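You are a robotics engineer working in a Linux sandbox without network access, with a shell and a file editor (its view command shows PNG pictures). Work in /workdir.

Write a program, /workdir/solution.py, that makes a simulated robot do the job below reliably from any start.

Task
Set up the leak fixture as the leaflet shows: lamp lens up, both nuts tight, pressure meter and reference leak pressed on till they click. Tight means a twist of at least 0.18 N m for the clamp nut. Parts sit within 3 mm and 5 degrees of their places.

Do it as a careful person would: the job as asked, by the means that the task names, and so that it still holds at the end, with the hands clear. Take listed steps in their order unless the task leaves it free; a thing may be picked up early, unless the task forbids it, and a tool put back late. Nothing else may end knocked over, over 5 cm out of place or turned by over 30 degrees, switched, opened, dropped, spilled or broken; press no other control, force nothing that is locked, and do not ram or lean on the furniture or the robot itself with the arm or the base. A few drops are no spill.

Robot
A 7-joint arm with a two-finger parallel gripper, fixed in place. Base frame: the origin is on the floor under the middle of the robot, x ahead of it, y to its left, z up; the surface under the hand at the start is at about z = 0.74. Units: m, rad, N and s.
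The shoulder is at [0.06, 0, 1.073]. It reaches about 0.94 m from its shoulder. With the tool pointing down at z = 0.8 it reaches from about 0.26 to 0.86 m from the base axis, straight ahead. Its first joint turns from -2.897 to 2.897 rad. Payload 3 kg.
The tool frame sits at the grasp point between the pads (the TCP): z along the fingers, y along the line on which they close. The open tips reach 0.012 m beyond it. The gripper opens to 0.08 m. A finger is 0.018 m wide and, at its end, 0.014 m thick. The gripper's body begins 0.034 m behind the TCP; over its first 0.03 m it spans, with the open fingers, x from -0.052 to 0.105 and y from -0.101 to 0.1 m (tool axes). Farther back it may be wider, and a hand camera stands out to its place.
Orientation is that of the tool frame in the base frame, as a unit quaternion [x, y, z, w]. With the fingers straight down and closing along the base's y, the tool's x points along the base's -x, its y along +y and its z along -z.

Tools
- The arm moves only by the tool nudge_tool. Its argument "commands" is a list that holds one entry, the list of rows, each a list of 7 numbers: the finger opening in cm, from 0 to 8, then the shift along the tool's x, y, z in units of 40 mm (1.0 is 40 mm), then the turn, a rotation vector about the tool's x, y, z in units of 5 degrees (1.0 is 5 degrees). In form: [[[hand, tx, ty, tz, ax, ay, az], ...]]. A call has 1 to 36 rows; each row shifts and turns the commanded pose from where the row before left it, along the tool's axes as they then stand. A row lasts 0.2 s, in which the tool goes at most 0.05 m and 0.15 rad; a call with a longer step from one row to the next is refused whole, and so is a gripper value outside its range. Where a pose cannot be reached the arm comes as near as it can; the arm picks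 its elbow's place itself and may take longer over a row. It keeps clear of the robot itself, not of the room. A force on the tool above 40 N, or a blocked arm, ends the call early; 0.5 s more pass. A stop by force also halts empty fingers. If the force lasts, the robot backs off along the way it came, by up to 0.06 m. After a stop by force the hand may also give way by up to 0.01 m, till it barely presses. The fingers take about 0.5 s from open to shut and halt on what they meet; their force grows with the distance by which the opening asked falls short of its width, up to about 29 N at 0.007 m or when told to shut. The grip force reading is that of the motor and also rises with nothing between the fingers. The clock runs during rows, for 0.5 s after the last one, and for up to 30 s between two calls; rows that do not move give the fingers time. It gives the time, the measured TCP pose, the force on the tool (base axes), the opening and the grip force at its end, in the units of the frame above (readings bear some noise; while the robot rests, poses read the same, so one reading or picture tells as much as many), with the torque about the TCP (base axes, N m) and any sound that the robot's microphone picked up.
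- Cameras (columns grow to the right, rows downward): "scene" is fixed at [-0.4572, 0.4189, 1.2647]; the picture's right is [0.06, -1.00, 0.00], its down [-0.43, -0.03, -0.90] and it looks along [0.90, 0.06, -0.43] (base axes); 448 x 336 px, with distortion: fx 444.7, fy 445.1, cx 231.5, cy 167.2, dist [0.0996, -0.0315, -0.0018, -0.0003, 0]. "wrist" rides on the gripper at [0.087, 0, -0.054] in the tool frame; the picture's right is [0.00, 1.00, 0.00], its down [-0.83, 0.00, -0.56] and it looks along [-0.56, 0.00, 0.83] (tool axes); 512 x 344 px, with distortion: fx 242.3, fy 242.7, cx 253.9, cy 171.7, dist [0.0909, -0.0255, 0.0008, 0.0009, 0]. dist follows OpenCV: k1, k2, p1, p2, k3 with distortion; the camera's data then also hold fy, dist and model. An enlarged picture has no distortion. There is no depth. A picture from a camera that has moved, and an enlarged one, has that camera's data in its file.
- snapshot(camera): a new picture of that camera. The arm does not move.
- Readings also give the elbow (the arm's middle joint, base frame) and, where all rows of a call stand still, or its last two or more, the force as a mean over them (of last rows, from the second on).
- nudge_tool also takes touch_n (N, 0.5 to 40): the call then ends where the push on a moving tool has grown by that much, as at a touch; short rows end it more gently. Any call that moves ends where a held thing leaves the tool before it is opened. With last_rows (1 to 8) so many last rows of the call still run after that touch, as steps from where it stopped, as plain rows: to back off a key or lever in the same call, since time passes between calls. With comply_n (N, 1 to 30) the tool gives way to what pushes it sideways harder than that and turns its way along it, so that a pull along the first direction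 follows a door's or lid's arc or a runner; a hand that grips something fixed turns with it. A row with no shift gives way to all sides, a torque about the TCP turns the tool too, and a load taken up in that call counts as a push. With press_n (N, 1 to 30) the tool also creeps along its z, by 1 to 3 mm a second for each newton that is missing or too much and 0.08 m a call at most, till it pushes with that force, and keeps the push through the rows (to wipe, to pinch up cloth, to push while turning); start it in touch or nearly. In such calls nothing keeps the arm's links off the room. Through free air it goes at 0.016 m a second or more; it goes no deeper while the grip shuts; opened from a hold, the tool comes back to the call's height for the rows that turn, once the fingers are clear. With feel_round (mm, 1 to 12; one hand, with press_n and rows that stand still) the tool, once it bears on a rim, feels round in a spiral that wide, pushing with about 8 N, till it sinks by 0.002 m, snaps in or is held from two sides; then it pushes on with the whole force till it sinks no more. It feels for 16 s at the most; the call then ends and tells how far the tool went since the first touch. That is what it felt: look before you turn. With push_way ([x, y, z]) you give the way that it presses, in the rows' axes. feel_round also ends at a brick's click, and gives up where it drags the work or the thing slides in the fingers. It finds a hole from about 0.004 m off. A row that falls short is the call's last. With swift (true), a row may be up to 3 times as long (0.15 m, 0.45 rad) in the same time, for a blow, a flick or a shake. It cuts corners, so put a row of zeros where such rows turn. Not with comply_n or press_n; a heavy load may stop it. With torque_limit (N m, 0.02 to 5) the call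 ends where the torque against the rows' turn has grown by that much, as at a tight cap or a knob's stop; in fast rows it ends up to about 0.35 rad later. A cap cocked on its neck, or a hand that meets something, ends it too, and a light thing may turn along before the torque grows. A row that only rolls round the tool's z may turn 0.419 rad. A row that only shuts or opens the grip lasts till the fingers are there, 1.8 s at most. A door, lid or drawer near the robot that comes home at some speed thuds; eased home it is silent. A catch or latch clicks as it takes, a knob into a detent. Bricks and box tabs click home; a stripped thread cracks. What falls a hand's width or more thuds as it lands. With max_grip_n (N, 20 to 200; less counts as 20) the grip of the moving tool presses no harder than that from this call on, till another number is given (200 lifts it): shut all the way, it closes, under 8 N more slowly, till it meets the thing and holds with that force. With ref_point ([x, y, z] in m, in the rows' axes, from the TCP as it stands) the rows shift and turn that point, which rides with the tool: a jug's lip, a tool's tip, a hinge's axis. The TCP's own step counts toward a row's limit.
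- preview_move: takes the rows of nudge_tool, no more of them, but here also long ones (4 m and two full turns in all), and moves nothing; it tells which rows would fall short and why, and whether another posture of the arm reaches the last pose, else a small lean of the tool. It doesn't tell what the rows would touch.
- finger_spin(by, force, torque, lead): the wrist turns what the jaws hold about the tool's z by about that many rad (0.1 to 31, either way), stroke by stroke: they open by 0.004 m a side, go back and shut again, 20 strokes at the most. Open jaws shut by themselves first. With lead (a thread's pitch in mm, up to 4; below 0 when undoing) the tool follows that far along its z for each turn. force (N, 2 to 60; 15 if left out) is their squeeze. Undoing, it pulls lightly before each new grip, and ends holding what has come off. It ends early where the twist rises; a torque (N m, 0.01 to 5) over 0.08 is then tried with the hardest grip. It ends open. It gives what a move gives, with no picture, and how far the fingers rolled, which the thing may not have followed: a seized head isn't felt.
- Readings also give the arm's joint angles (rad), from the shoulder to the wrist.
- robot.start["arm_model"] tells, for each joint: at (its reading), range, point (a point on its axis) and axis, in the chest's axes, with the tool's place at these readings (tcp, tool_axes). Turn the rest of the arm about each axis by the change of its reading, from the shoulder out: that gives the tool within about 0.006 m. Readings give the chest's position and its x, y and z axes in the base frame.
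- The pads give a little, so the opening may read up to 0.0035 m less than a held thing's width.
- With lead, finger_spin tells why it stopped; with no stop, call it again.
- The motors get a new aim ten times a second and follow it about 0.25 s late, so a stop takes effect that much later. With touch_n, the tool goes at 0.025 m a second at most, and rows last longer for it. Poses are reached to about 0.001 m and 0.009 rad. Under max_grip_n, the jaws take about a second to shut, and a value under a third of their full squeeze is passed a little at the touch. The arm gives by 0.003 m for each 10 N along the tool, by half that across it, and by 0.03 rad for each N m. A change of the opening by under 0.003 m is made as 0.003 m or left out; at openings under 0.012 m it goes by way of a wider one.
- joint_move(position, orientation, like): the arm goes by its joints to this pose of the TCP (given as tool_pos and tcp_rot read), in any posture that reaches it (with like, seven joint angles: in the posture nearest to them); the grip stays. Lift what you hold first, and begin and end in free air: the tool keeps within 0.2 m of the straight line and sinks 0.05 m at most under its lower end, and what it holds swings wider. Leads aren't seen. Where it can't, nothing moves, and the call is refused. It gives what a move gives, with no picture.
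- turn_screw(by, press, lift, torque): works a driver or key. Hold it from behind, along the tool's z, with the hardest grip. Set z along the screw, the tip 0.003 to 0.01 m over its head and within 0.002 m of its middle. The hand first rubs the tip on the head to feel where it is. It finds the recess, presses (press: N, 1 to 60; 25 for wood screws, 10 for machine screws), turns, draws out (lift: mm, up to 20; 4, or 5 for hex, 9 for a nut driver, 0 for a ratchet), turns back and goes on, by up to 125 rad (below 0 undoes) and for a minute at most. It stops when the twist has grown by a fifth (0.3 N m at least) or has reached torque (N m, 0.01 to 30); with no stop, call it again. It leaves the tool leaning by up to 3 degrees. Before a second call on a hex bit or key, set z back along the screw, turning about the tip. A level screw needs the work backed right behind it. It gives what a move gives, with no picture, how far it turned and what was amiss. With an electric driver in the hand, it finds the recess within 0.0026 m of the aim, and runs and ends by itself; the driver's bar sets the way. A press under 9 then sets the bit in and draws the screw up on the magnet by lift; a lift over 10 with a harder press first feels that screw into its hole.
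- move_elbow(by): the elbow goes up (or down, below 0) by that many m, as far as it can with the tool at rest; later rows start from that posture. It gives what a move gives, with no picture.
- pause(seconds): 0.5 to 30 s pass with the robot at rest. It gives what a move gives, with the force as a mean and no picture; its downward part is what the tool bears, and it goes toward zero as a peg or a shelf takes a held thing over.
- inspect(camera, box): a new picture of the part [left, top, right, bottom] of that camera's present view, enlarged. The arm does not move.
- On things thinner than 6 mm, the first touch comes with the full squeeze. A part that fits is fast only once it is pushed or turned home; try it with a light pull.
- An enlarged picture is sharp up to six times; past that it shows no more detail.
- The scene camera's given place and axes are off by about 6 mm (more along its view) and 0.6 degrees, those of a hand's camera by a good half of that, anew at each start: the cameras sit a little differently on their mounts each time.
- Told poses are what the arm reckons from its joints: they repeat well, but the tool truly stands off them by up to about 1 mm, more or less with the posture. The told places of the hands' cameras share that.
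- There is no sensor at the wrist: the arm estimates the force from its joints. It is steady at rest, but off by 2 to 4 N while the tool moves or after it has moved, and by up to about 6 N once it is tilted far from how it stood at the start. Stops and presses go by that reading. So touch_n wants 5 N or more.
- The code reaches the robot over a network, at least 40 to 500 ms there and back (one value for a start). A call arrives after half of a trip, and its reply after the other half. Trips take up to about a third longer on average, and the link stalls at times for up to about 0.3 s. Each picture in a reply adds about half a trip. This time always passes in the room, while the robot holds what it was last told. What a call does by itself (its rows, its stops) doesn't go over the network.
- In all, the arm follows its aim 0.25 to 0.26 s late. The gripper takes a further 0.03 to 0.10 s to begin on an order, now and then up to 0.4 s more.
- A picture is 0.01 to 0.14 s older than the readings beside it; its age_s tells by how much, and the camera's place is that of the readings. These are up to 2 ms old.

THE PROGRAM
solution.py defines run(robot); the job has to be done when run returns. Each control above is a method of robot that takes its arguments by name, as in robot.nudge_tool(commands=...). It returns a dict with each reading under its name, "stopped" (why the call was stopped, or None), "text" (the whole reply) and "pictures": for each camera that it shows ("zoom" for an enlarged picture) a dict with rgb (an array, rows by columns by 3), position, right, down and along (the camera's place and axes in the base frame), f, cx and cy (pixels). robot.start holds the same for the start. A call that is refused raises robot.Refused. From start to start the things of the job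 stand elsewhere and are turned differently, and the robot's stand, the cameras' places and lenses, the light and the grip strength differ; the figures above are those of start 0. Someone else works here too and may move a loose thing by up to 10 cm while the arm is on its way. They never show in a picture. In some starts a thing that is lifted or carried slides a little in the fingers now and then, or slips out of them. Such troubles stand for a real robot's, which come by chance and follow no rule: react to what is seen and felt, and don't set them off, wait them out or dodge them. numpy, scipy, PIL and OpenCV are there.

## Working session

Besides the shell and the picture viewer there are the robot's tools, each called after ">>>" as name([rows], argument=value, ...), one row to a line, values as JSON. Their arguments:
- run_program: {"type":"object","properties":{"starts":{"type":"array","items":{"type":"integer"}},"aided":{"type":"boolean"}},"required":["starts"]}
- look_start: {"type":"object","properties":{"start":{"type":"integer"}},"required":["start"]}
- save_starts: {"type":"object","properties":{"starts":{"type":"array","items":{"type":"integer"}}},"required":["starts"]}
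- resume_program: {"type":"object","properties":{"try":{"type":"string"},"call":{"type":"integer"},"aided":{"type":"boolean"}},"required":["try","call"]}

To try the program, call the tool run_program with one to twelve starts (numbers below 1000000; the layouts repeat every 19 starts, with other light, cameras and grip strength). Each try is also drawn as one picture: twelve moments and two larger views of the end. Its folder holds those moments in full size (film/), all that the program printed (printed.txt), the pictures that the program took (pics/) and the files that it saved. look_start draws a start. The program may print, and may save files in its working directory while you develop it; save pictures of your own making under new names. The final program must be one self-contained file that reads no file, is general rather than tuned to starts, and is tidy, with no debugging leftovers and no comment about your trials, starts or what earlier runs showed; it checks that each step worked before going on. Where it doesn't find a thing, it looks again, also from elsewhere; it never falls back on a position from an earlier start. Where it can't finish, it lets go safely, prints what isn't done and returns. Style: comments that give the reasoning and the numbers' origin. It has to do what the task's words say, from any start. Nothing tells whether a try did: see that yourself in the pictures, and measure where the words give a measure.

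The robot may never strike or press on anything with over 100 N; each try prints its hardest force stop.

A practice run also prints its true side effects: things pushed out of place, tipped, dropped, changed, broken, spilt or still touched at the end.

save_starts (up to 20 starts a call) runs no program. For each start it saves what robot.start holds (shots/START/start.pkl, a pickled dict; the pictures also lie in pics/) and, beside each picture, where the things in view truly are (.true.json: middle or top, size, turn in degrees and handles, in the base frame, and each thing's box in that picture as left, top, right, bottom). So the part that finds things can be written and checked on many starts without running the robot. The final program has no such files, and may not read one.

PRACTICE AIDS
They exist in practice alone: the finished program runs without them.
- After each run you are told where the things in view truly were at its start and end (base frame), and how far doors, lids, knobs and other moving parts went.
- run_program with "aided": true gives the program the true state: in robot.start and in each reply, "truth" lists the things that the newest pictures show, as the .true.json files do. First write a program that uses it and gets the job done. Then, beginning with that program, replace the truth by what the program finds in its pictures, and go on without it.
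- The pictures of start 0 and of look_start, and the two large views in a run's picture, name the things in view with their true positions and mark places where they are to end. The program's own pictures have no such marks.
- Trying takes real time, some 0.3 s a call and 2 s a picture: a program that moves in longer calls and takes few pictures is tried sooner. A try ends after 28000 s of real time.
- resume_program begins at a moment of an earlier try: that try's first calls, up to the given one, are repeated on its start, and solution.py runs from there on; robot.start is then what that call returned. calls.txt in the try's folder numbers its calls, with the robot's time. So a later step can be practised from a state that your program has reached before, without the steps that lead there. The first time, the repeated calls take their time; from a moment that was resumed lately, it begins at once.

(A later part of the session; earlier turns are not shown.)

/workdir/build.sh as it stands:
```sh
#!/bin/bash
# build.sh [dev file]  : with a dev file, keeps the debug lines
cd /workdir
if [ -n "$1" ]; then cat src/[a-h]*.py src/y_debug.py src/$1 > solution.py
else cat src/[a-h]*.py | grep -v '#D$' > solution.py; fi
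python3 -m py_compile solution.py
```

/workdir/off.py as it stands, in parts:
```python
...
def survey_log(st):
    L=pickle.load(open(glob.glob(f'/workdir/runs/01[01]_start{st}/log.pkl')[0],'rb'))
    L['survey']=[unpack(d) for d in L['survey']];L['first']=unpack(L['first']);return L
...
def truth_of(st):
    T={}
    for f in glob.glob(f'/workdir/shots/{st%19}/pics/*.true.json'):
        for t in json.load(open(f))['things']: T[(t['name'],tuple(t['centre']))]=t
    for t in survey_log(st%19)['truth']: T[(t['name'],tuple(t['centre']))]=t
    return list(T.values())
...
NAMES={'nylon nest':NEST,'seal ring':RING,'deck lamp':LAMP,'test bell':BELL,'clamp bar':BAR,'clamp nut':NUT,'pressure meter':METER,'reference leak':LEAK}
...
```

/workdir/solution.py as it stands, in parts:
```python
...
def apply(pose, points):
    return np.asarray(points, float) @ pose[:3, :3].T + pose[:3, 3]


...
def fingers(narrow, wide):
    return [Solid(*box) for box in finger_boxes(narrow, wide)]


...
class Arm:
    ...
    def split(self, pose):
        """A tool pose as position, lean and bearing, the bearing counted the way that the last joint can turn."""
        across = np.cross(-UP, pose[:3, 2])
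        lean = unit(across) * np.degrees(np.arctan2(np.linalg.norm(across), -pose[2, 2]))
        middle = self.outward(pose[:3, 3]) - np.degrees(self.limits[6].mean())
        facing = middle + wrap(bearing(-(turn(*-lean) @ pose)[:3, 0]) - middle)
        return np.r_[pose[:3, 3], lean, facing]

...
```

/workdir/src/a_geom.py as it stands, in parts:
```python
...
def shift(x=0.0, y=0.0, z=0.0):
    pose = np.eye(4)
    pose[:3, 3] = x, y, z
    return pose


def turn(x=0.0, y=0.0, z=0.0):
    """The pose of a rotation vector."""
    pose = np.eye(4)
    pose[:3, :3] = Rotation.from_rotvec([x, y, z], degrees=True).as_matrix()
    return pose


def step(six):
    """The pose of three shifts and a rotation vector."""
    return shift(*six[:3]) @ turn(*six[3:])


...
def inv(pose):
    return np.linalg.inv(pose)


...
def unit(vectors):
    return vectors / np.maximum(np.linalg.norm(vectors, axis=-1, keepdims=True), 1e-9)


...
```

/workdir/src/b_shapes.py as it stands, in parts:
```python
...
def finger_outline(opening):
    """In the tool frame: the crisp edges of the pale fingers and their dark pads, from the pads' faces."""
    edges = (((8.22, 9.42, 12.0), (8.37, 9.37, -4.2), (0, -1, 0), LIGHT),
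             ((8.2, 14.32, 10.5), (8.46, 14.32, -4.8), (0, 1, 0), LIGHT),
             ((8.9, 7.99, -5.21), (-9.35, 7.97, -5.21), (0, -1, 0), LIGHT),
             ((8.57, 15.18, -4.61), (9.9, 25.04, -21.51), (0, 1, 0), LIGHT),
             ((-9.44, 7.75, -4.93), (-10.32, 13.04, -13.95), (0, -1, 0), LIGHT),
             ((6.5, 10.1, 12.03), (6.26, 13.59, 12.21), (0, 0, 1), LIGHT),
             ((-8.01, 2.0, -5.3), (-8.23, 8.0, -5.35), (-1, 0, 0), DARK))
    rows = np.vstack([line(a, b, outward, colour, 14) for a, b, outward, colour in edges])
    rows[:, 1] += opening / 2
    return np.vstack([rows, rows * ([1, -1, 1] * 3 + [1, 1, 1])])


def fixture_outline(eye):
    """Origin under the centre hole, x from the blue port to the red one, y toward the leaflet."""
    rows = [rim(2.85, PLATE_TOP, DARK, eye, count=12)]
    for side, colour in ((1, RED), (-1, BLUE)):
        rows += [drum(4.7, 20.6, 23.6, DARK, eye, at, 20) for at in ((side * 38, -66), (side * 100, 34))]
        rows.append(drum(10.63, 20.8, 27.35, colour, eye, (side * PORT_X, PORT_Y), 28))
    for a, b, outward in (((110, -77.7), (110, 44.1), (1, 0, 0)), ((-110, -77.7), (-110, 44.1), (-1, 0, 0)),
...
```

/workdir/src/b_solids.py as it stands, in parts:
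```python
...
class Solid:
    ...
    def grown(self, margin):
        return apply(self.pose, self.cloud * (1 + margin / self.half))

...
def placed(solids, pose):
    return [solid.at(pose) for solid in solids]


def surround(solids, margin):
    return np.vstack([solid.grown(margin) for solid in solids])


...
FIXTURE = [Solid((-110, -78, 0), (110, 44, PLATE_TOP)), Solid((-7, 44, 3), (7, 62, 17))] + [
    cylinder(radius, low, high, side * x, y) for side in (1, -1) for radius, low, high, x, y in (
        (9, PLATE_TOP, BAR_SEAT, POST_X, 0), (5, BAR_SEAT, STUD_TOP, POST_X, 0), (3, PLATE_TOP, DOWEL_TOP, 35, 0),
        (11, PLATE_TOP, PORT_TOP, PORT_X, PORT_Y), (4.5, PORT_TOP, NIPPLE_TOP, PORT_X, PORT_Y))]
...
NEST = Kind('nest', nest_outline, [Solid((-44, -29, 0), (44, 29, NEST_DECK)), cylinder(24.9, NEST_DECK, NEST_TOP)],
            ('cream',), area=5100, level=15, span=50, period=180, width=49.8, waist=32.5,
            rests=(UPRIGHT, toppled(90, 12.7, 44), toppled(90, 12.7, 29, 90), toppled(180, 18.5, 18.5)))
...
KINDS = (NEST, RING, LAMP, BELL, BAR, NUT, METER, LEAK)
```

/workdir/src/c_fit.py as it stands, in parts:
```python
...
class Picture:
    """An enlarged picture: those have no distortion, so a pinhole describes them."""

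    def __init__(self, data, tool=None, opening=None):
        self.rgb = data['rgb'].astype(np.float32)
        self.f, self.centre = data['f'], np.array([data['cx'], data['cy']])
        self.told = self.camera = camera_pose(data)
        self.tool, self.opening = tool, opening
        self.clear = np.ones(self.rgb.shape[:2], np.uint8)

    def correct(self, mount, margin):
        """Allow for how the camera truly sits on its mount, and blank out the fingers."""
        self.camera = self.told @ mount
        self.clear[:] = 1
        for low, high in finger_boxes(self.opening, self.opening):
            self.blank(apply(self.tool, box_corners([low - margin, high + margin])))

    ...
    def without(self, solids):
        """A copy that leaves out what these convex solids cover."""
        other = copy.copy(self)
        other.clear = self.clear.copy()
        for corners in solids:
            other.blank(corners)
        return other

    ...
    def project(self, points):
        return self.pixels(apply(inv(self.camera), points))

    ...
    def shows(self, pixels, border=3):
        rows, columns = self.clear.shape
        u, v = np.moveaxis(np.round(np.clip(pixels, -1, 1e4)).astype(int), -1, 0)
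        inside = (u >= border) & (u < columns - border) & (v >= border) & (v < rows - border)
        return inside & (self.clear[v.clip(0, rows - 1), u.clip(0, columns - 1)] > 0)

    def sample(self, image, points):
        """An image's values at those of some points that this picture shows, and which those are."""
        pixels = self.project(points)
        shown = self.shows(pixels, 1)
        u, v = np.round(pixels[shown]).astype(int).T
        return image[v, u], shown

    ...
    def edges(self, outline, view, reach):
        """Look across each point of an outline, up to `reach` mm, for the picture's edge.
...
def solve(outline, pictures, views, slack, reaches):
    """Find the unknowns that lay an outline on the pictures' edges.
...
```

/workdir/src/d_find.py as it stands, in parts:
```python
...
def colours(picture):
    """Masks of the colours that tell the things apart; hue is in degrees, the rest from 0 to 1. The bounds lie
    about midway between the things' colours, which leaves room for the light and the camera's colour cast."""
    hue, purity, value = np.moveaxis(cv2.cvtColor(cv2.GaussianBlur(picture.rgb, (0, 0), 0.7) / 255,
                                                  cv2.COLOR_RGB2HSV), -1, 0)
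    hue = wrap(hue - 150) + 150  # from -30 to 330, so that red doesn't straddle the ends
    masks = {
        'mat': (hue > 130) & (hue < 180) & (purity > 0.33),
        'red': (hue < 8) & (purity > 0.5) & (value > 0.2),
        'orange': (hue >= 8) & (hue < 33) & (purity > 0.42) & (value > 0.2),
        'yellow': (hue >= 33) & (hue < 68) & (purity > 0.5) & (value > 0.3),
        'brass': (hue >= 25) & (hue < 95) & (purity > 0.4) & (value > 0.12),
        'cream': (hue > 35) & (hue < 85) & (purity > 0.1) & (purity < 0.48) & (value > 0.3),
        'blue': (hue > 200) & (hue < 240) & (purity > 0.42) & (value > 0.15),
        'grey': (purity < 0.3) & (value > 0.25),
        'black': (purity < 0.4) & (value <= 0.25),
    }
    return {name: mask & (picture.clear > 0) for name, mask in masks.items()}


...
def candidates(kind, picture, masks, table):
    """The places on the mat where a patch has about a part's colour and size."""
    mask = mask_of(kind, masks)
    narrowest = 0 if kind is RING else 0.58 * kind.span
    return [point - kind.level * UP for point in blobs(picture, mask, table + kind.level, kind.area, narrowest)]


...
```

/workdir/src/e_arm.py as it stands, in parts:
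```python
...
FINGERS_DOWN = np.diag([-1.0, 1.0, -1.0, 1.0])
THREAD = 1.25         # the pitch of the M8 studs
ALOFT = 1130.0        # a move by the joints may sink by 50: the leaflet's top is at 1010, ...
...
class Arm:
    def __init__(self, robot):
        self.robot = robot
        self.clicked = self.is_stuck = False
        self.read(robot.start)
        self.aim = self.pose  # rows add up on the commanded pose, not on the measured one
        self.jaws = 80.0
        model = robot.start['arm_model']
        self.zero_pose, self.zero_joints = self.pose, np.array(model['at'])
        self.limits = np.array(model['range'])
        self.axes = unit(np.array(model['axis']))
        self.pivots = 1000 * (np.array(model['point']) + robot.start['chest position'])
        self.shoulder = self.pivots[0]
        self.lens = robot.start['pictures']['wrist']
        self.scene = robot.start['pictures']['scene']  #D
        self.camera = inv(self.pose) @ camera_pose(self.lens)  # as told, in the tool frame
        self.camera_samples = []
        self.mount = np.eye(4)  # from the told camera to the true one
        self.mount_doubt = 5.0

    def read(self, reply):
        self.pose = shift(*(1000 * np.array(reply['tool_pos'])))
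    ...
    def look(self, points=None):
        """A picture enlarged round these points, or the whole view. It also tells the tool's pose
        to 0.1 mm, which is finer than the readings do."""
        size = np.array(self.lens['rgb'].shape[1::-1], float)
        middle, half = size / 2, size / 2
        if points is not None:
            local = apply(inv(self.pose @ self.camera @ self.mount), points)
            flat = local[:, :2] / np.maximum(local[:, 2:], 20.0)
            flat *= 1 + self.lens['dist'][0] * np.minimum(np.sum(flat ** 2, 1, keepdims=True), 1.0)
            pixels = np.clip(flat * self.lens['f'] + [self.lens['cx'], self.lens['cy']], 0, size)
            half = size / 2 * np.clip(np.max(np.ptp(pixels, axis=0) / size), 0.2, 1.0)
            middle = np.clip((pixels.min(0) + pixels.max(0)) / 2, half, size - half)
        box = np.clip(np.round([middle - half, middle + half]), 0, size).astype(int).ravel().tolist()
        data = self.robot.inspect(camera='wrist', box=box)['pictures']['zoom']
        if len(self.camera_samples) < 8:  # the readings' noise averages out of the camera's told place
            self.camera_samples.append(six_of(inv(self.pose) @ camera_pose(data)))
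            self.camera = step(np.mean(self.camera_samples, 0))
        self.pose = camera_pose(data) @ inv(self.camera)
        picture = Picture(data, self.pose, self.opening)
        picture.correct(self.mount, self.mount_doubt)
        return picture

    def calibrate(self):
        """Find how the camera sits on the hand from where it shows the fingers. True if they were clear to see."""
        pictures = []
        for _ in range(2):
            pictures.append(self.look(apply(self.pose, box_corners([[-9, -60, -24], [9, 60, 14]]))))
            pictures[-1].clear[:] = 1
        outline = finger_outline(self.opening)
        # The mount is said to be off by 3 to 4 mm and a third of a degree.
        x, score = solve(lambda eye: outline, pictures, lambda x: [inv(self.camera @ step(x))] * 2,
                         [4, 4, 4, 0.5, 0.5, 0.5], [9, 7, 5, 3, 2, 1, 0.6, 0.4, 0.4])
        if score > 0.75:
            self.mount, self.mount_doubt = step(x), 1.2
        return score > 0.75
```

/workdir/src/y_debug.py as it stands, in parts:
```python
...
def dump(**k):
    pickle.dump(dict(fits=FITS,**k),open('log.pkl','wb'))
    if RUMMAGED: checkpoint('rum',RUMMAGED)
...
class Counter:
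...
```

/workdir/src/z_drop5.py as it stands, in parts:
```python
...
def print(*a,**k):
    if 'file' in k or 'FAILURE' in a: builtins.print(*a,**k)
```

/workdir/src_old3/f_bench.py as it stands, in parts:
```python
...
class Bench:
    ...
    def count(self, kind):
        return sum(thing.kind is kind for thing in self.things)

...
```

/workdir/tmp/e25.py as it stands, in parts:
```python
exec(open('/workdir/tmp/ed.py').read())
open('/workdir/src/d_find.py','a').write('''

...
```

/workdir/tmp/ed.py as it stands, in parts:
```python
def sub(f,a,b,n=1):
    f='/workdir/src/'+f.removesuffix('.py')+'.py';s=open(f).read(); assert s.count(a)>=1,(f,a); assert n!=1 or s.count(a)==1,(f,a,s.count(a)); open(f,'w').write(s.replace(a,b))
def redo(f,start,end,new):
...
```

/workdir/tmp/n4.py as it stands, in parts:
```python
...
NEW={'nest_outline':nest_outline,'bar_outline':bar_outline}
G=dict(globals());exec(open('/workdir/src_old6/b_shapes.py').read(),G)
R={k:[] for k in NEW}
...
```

```bash
cd /workdir && cat > tmp/det.py <<'EOF'
exec(open('/workdir/off.py').read())
import os,collections
from multiprocessing import Pool
OUT=pickle.load(open('/workdir/tmp/cast.pkl','rb'))
cam=shift(86.7,0,-53.6);cam[:3,:3]=Rotation.from_matrix(np.stack([[0,1,0],unit(np.array([-.827,0,-.562])),unit(np.array([-.562,0,.827]))],1)).as_matrix()
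FX={st:survey_log(st)['F'] for st in range(19)};TR={st:truth_of(st) for st in range(19)}
def load(f):
    j=json.load(open(f));j['rgb']=cv2.imread(f[:-4]+'png')[...,::-1].copy();return j
def one(st):
    cv2.setNumThreads(1)
    d=OUT[st][0];fs=sorted(glob.glob(d+'/pics/0[0-5]*_zoom.json'))
    p=Picture(load(fs[1]));o=finger_outline(50.)
    x,sc=solve(lambda e:o,[p],lambda x:[inv(cam@step(x))],[4,4,4,.5,.5,.5],[9,7,5,3,2,1,.6,.4,.4]);p.camera=cam@step(x)
    pts=np.array([[a,s*(25+5+.58*b),-b] for s in(1,-1) for b in range(8,14) for a in range(-6,7,2)],float)
    pale=p.sample(p.rgb,pts)[0].mean(0)/[.98,1,1]
    res=[]
    for f in fs[3:]:
        j=json.load(open(f))
        if not(j['position'][2]>1.1 and j['f']<240 and j['along'][2]<-.8): continue
        j=load(f);p=Picture(j);p.tool=p.told@inv(cam);p.opening=80.;p.correct(step(x),1.2);raw=p.rgb
        p=p.without([s.grown(4) for s in placed(FIXTURE,FX[st%19])])
        for mode in range(4):
            p.rgb=raw if mode==0 else (raw*(pale.mean()/pale) if mode==1 else np.minimum(raw*(pale.max()/pale),255)).astype(np.float32)
            m=colours(p)
            if mode==3:
                m['cream']=m['cream']|(m['grey']&(cv2.GaussianBlur(p.rgb,(0,0),.7)[...,:2].min(-1)>248))
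            for k in KINDS:
                if mode==3 and k is not NEST: continue
                c=candidates(k,p,m,740.)
                for t in TR[st%19]:
                    if NAMES.get(t['name']) is k:
                        P=shift(1000*t['centre'][0],1000*t['centre'][1],740)@turn(z=t['yaw'])
                        if p.shows(p.project(surround(placed(k.solids,P@k.rests[0]),6))).all():
                            res.append((st,k.name,mode,any(np.linalg.norm((q-P[:3,3])[:2])<18 for q in c),len(c)))
    return res
with Pool(2) as pool: R=sum(pool.map(one,list(OUT)),[])
pickle.dump(R,open('/workdir/tmp/det.pkl','wb'))
for k in KINDS:
    print(k.name.ljust(16),[(lambda r:f'{np.mean([a[3] for a in r]):.3f} n={len(r)} c={np.mean([a[4] for a in r]):.1f}' if r else '')([a for a in R if a[1]==k.name and a[2]==m]) for m in range(4)])
for m in range(4): print(m,collections.Counter(a[0] for a in R if a[1]=='nest' and a[2]==m and not a[3]))
EOF
time OMP_NUM_THREADS=1 python3 tmp/det.py
```

```text
nest             ['', '', '', '']
seal ring        ['', '', '', '']
lamp             ['', '', '', '']
bell             ['', '', '', '']
bar              ['', '', '', '']
nut              ['', '', '', '']
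pressure meter   ['', '', '', '']
reference leak   ['', '', '', '']
0 Counter()
1 Counter()
2 Counter()
3 Counter()
real	0m9.241s
user	0m11.294s
sys	0m1.179s
```

```bash
cd /workdir && python3 - <<'EOF'
import json,glob
for f in sorted(glob.glob('runs/085_start222/pics/0[0-3]*_zoom.json'))[:8]:
    j=json.load(open(f));print(f[-13:],round(j['f'],1),round(j['position'][2],3))
EOF
sed -i "s/j\['f'\]<240/j['f']<262/" tmp/det.py; time OMP_NUM_THREADS=1 python3 tmp/det.py
```

```text
001_zoom.json 446.7 1.267
003_zoom.json 275.0 1.17
004_zoom.json 273.4 1.171
006_zoom.json 252.8 1.171
007_zoom.json 927.0 1.171
009_zoom.json 252.8 1.17
010_zoom.json 692.2 1.17
011_zoom.json 926.4 1.17
nest             ['0.968 n=462 c=1.1', '0.970 n=462 c=1.0', '0.970 n=462 c=1.0', '0.970 n=462 c=1.9']
seal ring        ['0.987 n=462 c=1.6', '0.994 n=462 c=1.6', '0.994 n=462 c=1.6', '']
lamp             ['0.980 n=408 c=3.8', '0.980 n=408 c=3.8', '0.980 n=408 c=3.8', '']
bell             ['0.977 n=477 c=3.8', '0.977 n=477 c=3.8', '0.977 n=477 c=3.8', '']
bar              ['0.989 n=355 c=1.0', '0.989 n=355 c=1.0', '0.989 n=355 c=1.0', '']
nut              ['0.995 n=1062 c=2.9', '0.995 n=1062 c=2.7', '0.995 n=1062 c=2.7', '']
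pressure meter   ['0.996 n=485 c=3.1', '0.996 n=485 c=2.9', '0.996 n=485 c=2.9', '']
reference leak   ['0.998 n=499 c=1.0', '0.998 n=499 c=1.0', '0.998 n=499 c=1.0', '']
0 Counter({5: 2, 15: 2, 11: 2, 1: 2, 8: 2, 91: 2, 222: 1, 192: 1, 34: 1})
1 Counter({5: 2, 15: 2, 11: 2, 1: 2, 8: 2, 91: 2, 192: 1, 34: 1})
2 Counter({5: 2, 15: 2, 11: 2, 1: 2, 8: 2, 91: 2, 192: 1, 34: 1})
3 Counter({5: 2, 15: 2, 11: 2, 1: 2, 8: 2, 91: 2, 192: 1, 34: 1})
real	0m57.995s
user	1m50.001s
sys	0m3.176s
```

```bash
cd /workdir && cp solution.py tmp/solution_085.py && cat tmp/ed.py && python3 - <<'EOF'
def sub(p,a,b):
    p='/workdir/src/'+p; s=open(p).read(); assert s.count(a)==1,(p,a,s.count(a)); open(p,'w').write(s.replace(a,b))
sub('b_shapes.py','''    return np.vstack([rows, rows * ([1, -1, 1] * 3 + [1, 1, 1])])

''','''    return np.vstack([rows, rows * ([1, -1, 1] * 3 + [1, 1, 1])])


def finger_faces(opening):
    """In the tool frame: points on the pale faces that slope away behind the pads, between two of those edges."""
    return np.array([[x, side * (opening / 2 + 5 + 0.58 * back), -back]
                     for side in (1, -1) for back in range(8, 14) for x in range(-6, 7, 2)])

''')
sub('c_fit.py','''    def __init__(self, data, tool=None, opening=None):
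        self.rgb = data['rgb'].astype(np.float32)
''','''    def __init__(self, data, tool=None, opening=None, balance=1.0):
        self.rgb, self.balance = data['rgb'].astype(np.float32), np.float32(balance)
''')
sub('d_find.py','''which leaves room for the light and the camera's colour cast."""
    hue, purity, value = np.moveaxis(cv2.cvtColor(cv2.GaussianBlur(picture.rgb, (0, 0), 0.7) / 255,
                                                  cv2.COLOR_RGB2HSV), -1, 0)
''','''which leaves room for the light."""
    rgb = np.minimum(cv2.GaussianBlur(picture.rgb, (0, 0), 0.7) * picture.balance / 255, 1)  # glare stays white
    hue, purity, value = np.moveaxis(cv2.cvtColor(rgb, cv2.COLOR_RGB2HSV), -1, 0)
''')
sub('e_arm.py','''        self.mount_doubt = 5.0
''','''        self.mount_doubt = 5.0
        self.balance = np.ones(3)  # gains for red, green and blue that undo the camera's colour cast
''')
sub('e_arm.py','Picture(data, self.pose, self.opening)','Picture(data, self.pose, self.opening, self.balance)')
sub('e_arm.py','''        """Find how the camera sits on the hand from where it shows the fingers. True if they were clear to see."""
''','''        """Find how the camera sits on the hand from where it shows the fingers, and its colour cast from their
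        grey: a slight cast is enough to turn the pale nest orange or green. True if they were clear to see."""
''')
sub('e_arm.py','''            self.mount, self.mount_doubt = step(x), 1.2
''','''            self.mount, self.mount_doubt, picture = step(x), 1.2, pictures[-1]
            picture.camera = picture.told @ self.mount
            grey = picture.sample(picture.rgb, apply(self.pose, finger_faces(self.opening)))[0].mean(0) / FINGER_TINT
            self.balance = grey.max() / grey
''')
sub('e_arm.py','''THREAD = 1.25 ''','''FINGER_TINT = np.array([0.98, 1.0, 1.0])  # their colour as against the plain grey of the base plate
THREAD = 1.25 ''')
EOF
./build.sh && diff tmp/solution_085.py solution.py; awk 'length>120' solution.py
```

```text
def sub(f,a,b,n=1):
    f='/workdir/src/'+f.removesuffix('.py')+'.py';s=open(f).read(); assert s.count(a)>=1,(f,a); assert n!=1 or s.count(a)==1,(f,a,s.count(a)); open(f,'w').write(s.replace(a,b))
def redo(f,start,end,new):
    f='/workdir/src/'+f.removesuffix('.py')+'.py';s=open(f).read();assert s.count(start)==1,(start,s.count(start));i=s.index(start);j=s.index(end,i+len(start)) if end else len(s);open(f,'w').write(s[:i]+new+s[j:])
199a200,205
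> def finger_faces(opening):
>     """In the tool frame: points on the pale faces that slope away behind the pads, between two of those edges."""
>     return np.array([[x, side * (opening / 2 + 5 + 0.58 * back), -back]
>                      for side in (1, -1) for back in range(8, 14) for x in range(-6, 7, 2)])
> 
> 
515,516c521,522
<     def __init__(self, data, tool=None, opening=None):
<         self.rgb = data['rgb'].astype(np.float32)
---
>     def __init__(self, data, tool=None, opening=None, balance=1.0):
>         self.rgb, self.balance = data['rgb'].astype(np.float32), np.float32(balance)
704,706c710,712
<     about midway between the things' colours, which leaves room for the light and the camera's colour cast."""
<     hue, purity, value = np.moveaxis(cv2.cvtColor(cv2.GaussianBlur(picture.rgb, (0, 0), 0.7) / 255,
<                                                   cv2.COLOR_RGB2HSV), -1, 0)
---
>     about midway between the things' colours, which leaves room for the light."""
>     rgb = np.minimum(cv2.GaussianBlur(picture.rgb, (0, 0), 0.7) * picture.balance / 255, 1)  # glare stays white
>     hue, purity, value = np.moveaxis(cv2.cvtColor(rgb, cv2.COLOR_RGB2HSV), -1, 0)
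858a865
> FINGER_TINT = np.array([0.98, 1.0, 1.0])  # their colour as against the plain grey of the base plate
910a918
>         self.balance = np.ones(3)  # gains for red, green and blue that undo the camera's colour cast
1083c1091
<         picture = Picture(data, self.pose, self.opening)
---
>         picture = Picture(data, self.pose, self.opening, self.balance)
1088c1096,1097
<         """Find how the camera sits on the hand from where it shows the fingers. True if they were clear to see."""
---
>         """Find how the camera sits on the hand from where it shows the fingers, and its colour cast from their
>         grey: a slight cast is enough to turn the pale nest orange or green. True if they were clear to see."""
1098c1107,1110
<             self.mount, self.mount_doubt = step(x), 1.2
---
>             self.mount, self.mount_doubt, picture = step(x), 1.2, pictures[-1]
>             picture.camera = picture.told @ self.mount
>             grey = picture.sample(picture.rgb, apply(self.pose, finger_faces(self.opening)))[0].mean(0) / FINGER_TINT
>             self.balance = grey.max() / grey
```

>>> save_starts(starts=[1020,1021,1022,1023,1024,1025,1026,1027,1028,1029,1030,1031,1032,1033,1034,1035,1036,1037,1038,1039])

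```text
shots/1020: start.pkl, pics/000_scene.true.json, pics/000_wrist.true.json
shots/1021: start.pkl, pics/000_scene.true.json, pics/000_wrist.true.json
shots/1022: start.pkl, pics/000_scene.true.json, pics/000_wrist.true.json
shots/1023: start.pkl, pics/000_scene.true.json, pics/000_wrist.true.json
shots/1024: start.pkl, pics/000_scene.true.json, pics/000_wrist.true.json
shots/1025: start.pkl, pics/000_scene.true.json, pics/000_wrist.true.json
shots/1026: start.pkl, pics/000_scene.true.json, pics/000_wrist.true.json
shots/1027: start.pkl, pics/000_scene.true.json, pics/000_wrist.true.json
shots/1028: start.pkl, pics/000_scene.true.json, pics/000_wrist.true.json
shots/1029: start.pkl, pics/000_scene.true.json, pics/000_wrist.true.json
shots/1030: start.pkl, pics/000_scene.true.json, pics/000_wrist.true.json
shots/1031: start.pkl, pics/000_scene.true.json, pics/000_wrist.true.json
shots/1032: start.pkl, pics/000_scene.true.json, pics/000_wrist.true.json
shots/1033: start.pkl, pics/000_scene.true.json, pics/000_wrist.true.json
shots/1034: start.pkl, pics/000_scene.true.json, pics/000_wrist.true.json
shots/1035: start.pkl, pics/000_scene.true.json, pics/000_wrist.true.json
shots/1036: start.pkl, pics/000_scene.true.json, pics/000_wrist.true.json
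shots/1037: start.pkl, pics/000_scene.true.json, pics/000_wrist.true.json
shots/1038: start.pkl, pics/000_scene.true.json, pics/000_wrist.true.json
shots/1039: start.pkl, pics/000_scene.true.json, pics/000_wrist.true.json
```

>>> save_starts(starts=[1040,1041,1042,1043,1044,1045,1046,1047,1048,1049,1050,1051,1052,1053,1054,1055,1056,1057,1058,1059])

```text
shots/1040: start.pkl, pics/000_scene.true.json, pics/000_wrist.true.json
shots/1041: start.pkl, pics/000_scene.true.json, pics/000_wrist.true.json
shots/1042: start.pkl, pics/000_scene.true.json, pics/000_wrist.true.json
shots/1043: start.pkl, pics/000_scene.true.json, pics/000_wrist.true.json
shots/1044: start.pkl, pics/000_scene.true.json, pics/000_wrist.true.json
shots/1045: start.pkl, pics/000_scene.true.json, pics/000_wrist.true.json
shots/1046: start.pkl, pics/000_scene.true.json, pics/000_wrist.true.json
shots/1047: start.pkl, pics/000_scene.true.json, pics/000_wrist.true.json
shots/1048: start.pkl, pics/000_scene.true.json, pics/000_wrist.true.json
shots/1049: start.pkl, pics/000_scene.true.json, pics/000_wrist.true.json
shots/1050: start.pkl, pics/000_scene.true.json, pics/000_wrist.true.json
shots/1051: start.pkl, pics/000_scene.true.json, pics/000_wrist.true.json
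shots/1052: start.pkl, pics/000_scene.true.json, pics/000_wrist.true.json
shots/1053: start.pkl, pics/000_scene.true.json, pics/000_wrist.true.json
shots/1054: start.pkl, pics/000_scene.true.json, pics/000_wrist.true.json
shots/1055: start.pkl, pics/000_scene.true.json, pics/000_wrist.true.json
shots/1056: start.pkl, pics/000_scene.true.json, pics/000_wrist.true.json
shots/1057: start.pkl, pics/000_scene.true.json, pics/000_wrist.true.json
shots/1058: start.pkl, pics/000_scene.true.json, pics/000_wrist.true.json
shots/1059: start.pkl, pics/000_scene.true.json, pics/000_wrist.true.json
```

>>> save_starts(starts=[1060,1061,1062,1063,1064,1065,1066,1067,1068,1069,1070,1071,1072,1073,1074,1075,1076,1077,1078,1079])

```text
shots/1060: start.pkl, pics/000_scene.true.json, pics/000_wrist.true.json
shots/1061: start.pkl, pics/000_scene.true.json, pics/000_wrist.true.json
shots/1062: start.pkl, pics/000_scene.true.json, pics/000_wrist.true.json
shots/1063: start.pkl, pics/000_scene.true.json, pics/000_wrist.true.json
shots/1064: start.pkl, pics/000_scene.true.json, pics/000_wrist.true.json
shots/1065: start.pkl, pics/000_scene.true.json, pics/000_wrist.true.json
shots/1066: start.pkl, pics/000_scene.true.json, pics/000_wrist.true.json
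shots/1067: start.pkl, pics/000_scene.true.json, pics/000_wrist.true.json
shots/1068: start.pkl, pics/000_scene.true.json, pics/000_wrist.true.json
shots/1069: start.pkl, pics/000_scene.true.json, pics/000_wrist.true.json
shots/1070: start.pkl, pics/000_scene.true.json, pics/000_wrist.true.json
shots/1071: start.pkl, pics/000_scene.true.json, pics/000_wrist.true.json
shots/1072: start.pkl, pics/000_scene.true.json, pics/000_wrist.true.json
shots/1073: start.pkl, pics/000_scene.true.json, pics/000_wrist.true.json
shots/1074: start.pkl, pics/000_scene.true.json, pics/000_wrist.true.json
shots/1075: start.pkl, pics/000_scene.true.json, pics/000_wrist.true.json
shots/1076: start.pkl, pics/000_scene.true.json, pics/000_wrist.true.json
shots/1077: start.pkl, pics/000_scene.true.json, pics/000_wrist.true.json
shots/1078: start.pkl, pics/000_scene.true.json, pics/000_wrist.true.json
shots/1079: start.pkl, pics/000_scene.true.json, pics/000_wrist.true.json
```

>>> save_starts(starts=[1080,1081,1082,1083,1084,1085,1086,1087,1088,1089,1090,1091,1092,1093,1094,1095,1096,1097,1098,1099])

```text
shots/1080: start.pkl, pics/000_scene.true.json, pics/000_wrist.true.json
shots/1081: start.pkl, pics/000_scene.true.json, pics/000_wrist.true.json
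shots/1082: start.pkl, pics/000_scene.true.json, pics/000_wrist.true.json
shots/1083: start.pkl, pics/000_scene.true.json, pics/000_wrist.true.json
shots/1084: start.pkl, pics/000_scene.true.json, pics/000_wrist.true.json
shots/1085: start.pkl, pics/000_scene.true.json, pics/000_wrist.true.json
shots/1086: start.pkl, pics/000_scene.true.json, pics/000_wrist.true.json
shots/1087: start.pkl, pics/000_scene.true.json, pics/000_wrist.true.json
shots/1088: start.pkl, pics/000_scene.true.json, pics/000_wrist.true.json
shots/1089: start.pkl, pics/000_scene.true.json, pics/000_wrist.true.json
shots/1090: start.pkl, pics/000_scene.true.json, pics/000_wrist.true.json
shots/1091: start.pkl, pics/000_scene.true.json, pics/000_wrist.true.json
shots/1092: start.pkl, pics/000_scene.true.json, pics/000_wrist.true.json
shots/1093: start.pkl, pics/000_scene.true.json, pics/000_wrist.true.json
shots/1094: start.pkl, pics/000_scene.true.json, pics/000_wrist.true.json
shots/1095: start.pkl, pics/000_scene.true.json, pics/000_wrist.true.json
shots/1096: start.pkl, pics/000_scene.true.json, pics/000_wrist.true.json
shots/1097: start.pkl, pics/000_scene.true.json, pics/000_wrist.true.json
shots/1098: start.pkl, pics/000_scene.true.json, pics/000_wrist.true.json
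shots/1099: start.pkl, pics/000_scene.true.json, pics/000_wrist.true.json
```

```bash
cd /workdir && diff -q tmp/solution_085.py solution.py; cat > tmp/scan.py <<'EOF'
exec(open('/workdir/off.py').read())
import os
cam=shift(86.7,0,-53.6);cam[:3,:3]=Rotation.from_matrix(np.stack([[0,1,0],unit(np.array([-.827,0,-.562])),unit(np.array([-.562,0,.827]))],1)).as_matrix()
def stats(base):
    j=json.load(open(base+'.json'));im=cv2.imread(base+'.png')[...,::-1].copy()
    K=np.array([[j['f'],0,j['cx']],[0,j.get('fy',j['f']),j['cy']],[0,0,1]]);N=K.copy();N[1,1]=j['f']
    g=cv2.cvtColor(im,cv2.COLOR_RGB2GRAY).astype(np.float32)
    grain=1.48*np.median(np.abs(cv2.filter2D(g,-1,np.array([[1,-2,1],[-2,4,-2],[1,-2,1]],np.float32)/6)))
    grain=np.mean(np.sort(np.abs(cv2.filter2D(g,-1,np.array([[1,-2,1],[-2,4,-2],[1,-2,1]],np.float32)/6)).ravel())[:int(.8*g.size)])
    j['rgb']=cv2.undistort(im,K,np.array(j['dist']),None,N);p=Picture(j);o=finger_outline(80.)
    x,sc=solve(lambda e:o,[p],lambda x:[inv(cam@step(x))],[4,4,4,.5,.5,.5],[9,7,5,3,2,1,.6,.4,.4]);p.camera=cam@step(x)
    fi=p.sample(p.rgb,finger_faces(80.))[0].mean(0)
    # sharpness: steepest slope over the step's height, on the pads' edges
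    a=np.hypot(*np.gradient(g));b=np.hypot(*np.gradient(cv2.GaussianBlur(g,(0,0),2.)));m=b>np.percentile(b,98)
    return fi[1],fi[0]/fi[1],fi[2]/fi[1],grain,np.percentile(a[m],90)/np.percentile(b[m],90),np.abs(x[:3]).max(),sc
old={}
for d in sorted(glob.glob('/workdir/runs/0[4-8]*_start*')):
    if os.path.exists(d+'/pics/000_wrist.png') and os.path.exists(d+'/pics/001_zoom.png'): old[int(d.split('start')[1])]=d
O=np.array([(s,*stats(d+'/pics/000_wrist')) for s,d in old.items()])
N=np.array([(s,*stats(f'/workdir/shots/{s}/pics/000_wrist')) for s in range(1000,1100)])
print('bright r/g b/g grain sharp mount score')
print(len(O));print(np.percentile(O[:,1:],[0,3,50,97,100],axis=0).round(2));print(np.percentile(N[:,1:],[0,3,50,97,100],axis=0).round(2))
for c,n in enumerate('bright r/g b/g grain sharp mount score'.split(),1):
    o=np.argsort(N[:,c]);print(n,[(int(N[i,0]),round(float(N[i,c]),2)) for i in [*o[:3],*o[-3:]]])
EOF
python3 tmp/scan.py
```

```text
Files tmp/solution_085.py and solution.py differ
bright r/g b/g grain sharp mount score
189
[[ 93.53   0.91   0.92   0.24   1.91   0.37   0.36]
 [126.4    0.94   0.95   0.25   1.95   0.98   0.58]
 [161.05   0.99   0.99   0.38   2.58   3.1    0.74]
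 [208.13   1.04   1.02   0.68   3.31   7.78   0.91]
 [222.77   1.13   1.04   0.72   3.46   9.92   0.94]]
[[ 75.96   0.93   0.95   0.25   1.85   0.53   0.13]
 [125.53   0.95   0.96   0.27   1.9    1.42   0.55]
 [161.51   0.99   0.99   0.39   2.55   3.57   0.74]
 [210.01   1.03   1.03   0.66   3.33   9.9    0.87]
 [225.51   1.06   1.04   0.75   3.53  10.93   0.89]]
bright [(1052, 75.96), (1084, 114.62), (1085, 119.57), (1068, 211.94), (1071, 221.81), (1065, 225.51)]
r/g [(1018, 0.93), (1092, 0.94), (1053, 0.94), (1022, 1.05), (1051, 1.05), (1083, 1.06)]
b/g [(1048, 0.95), (1032, 0.96), (1022, 0.96), (1012, 1.03), (1018, 1.03), (1039, 1.04)]
grain [(1017, 0.25), (1058, 0.25), (1056, 0.25), (1099, 0.68), (1001, 0.7), (1031, 0.75)]
sharp [(1055, 1.85), (1081, 1.87), (1069, 1.88), (1097, 3.39), (1031, 3.4), (1071, 3.53)]
mount [(1076, 0.53), (1061, 0.83), (1060, 1.37), (1070, 10.18), (1081, 10.22), (1077, 10.93)]
score [(1084, 0.13), (1052, 0.23), (1019, 0.42), (1054, 0.87), (1003, 0.89), (1031, 0.89)]
```

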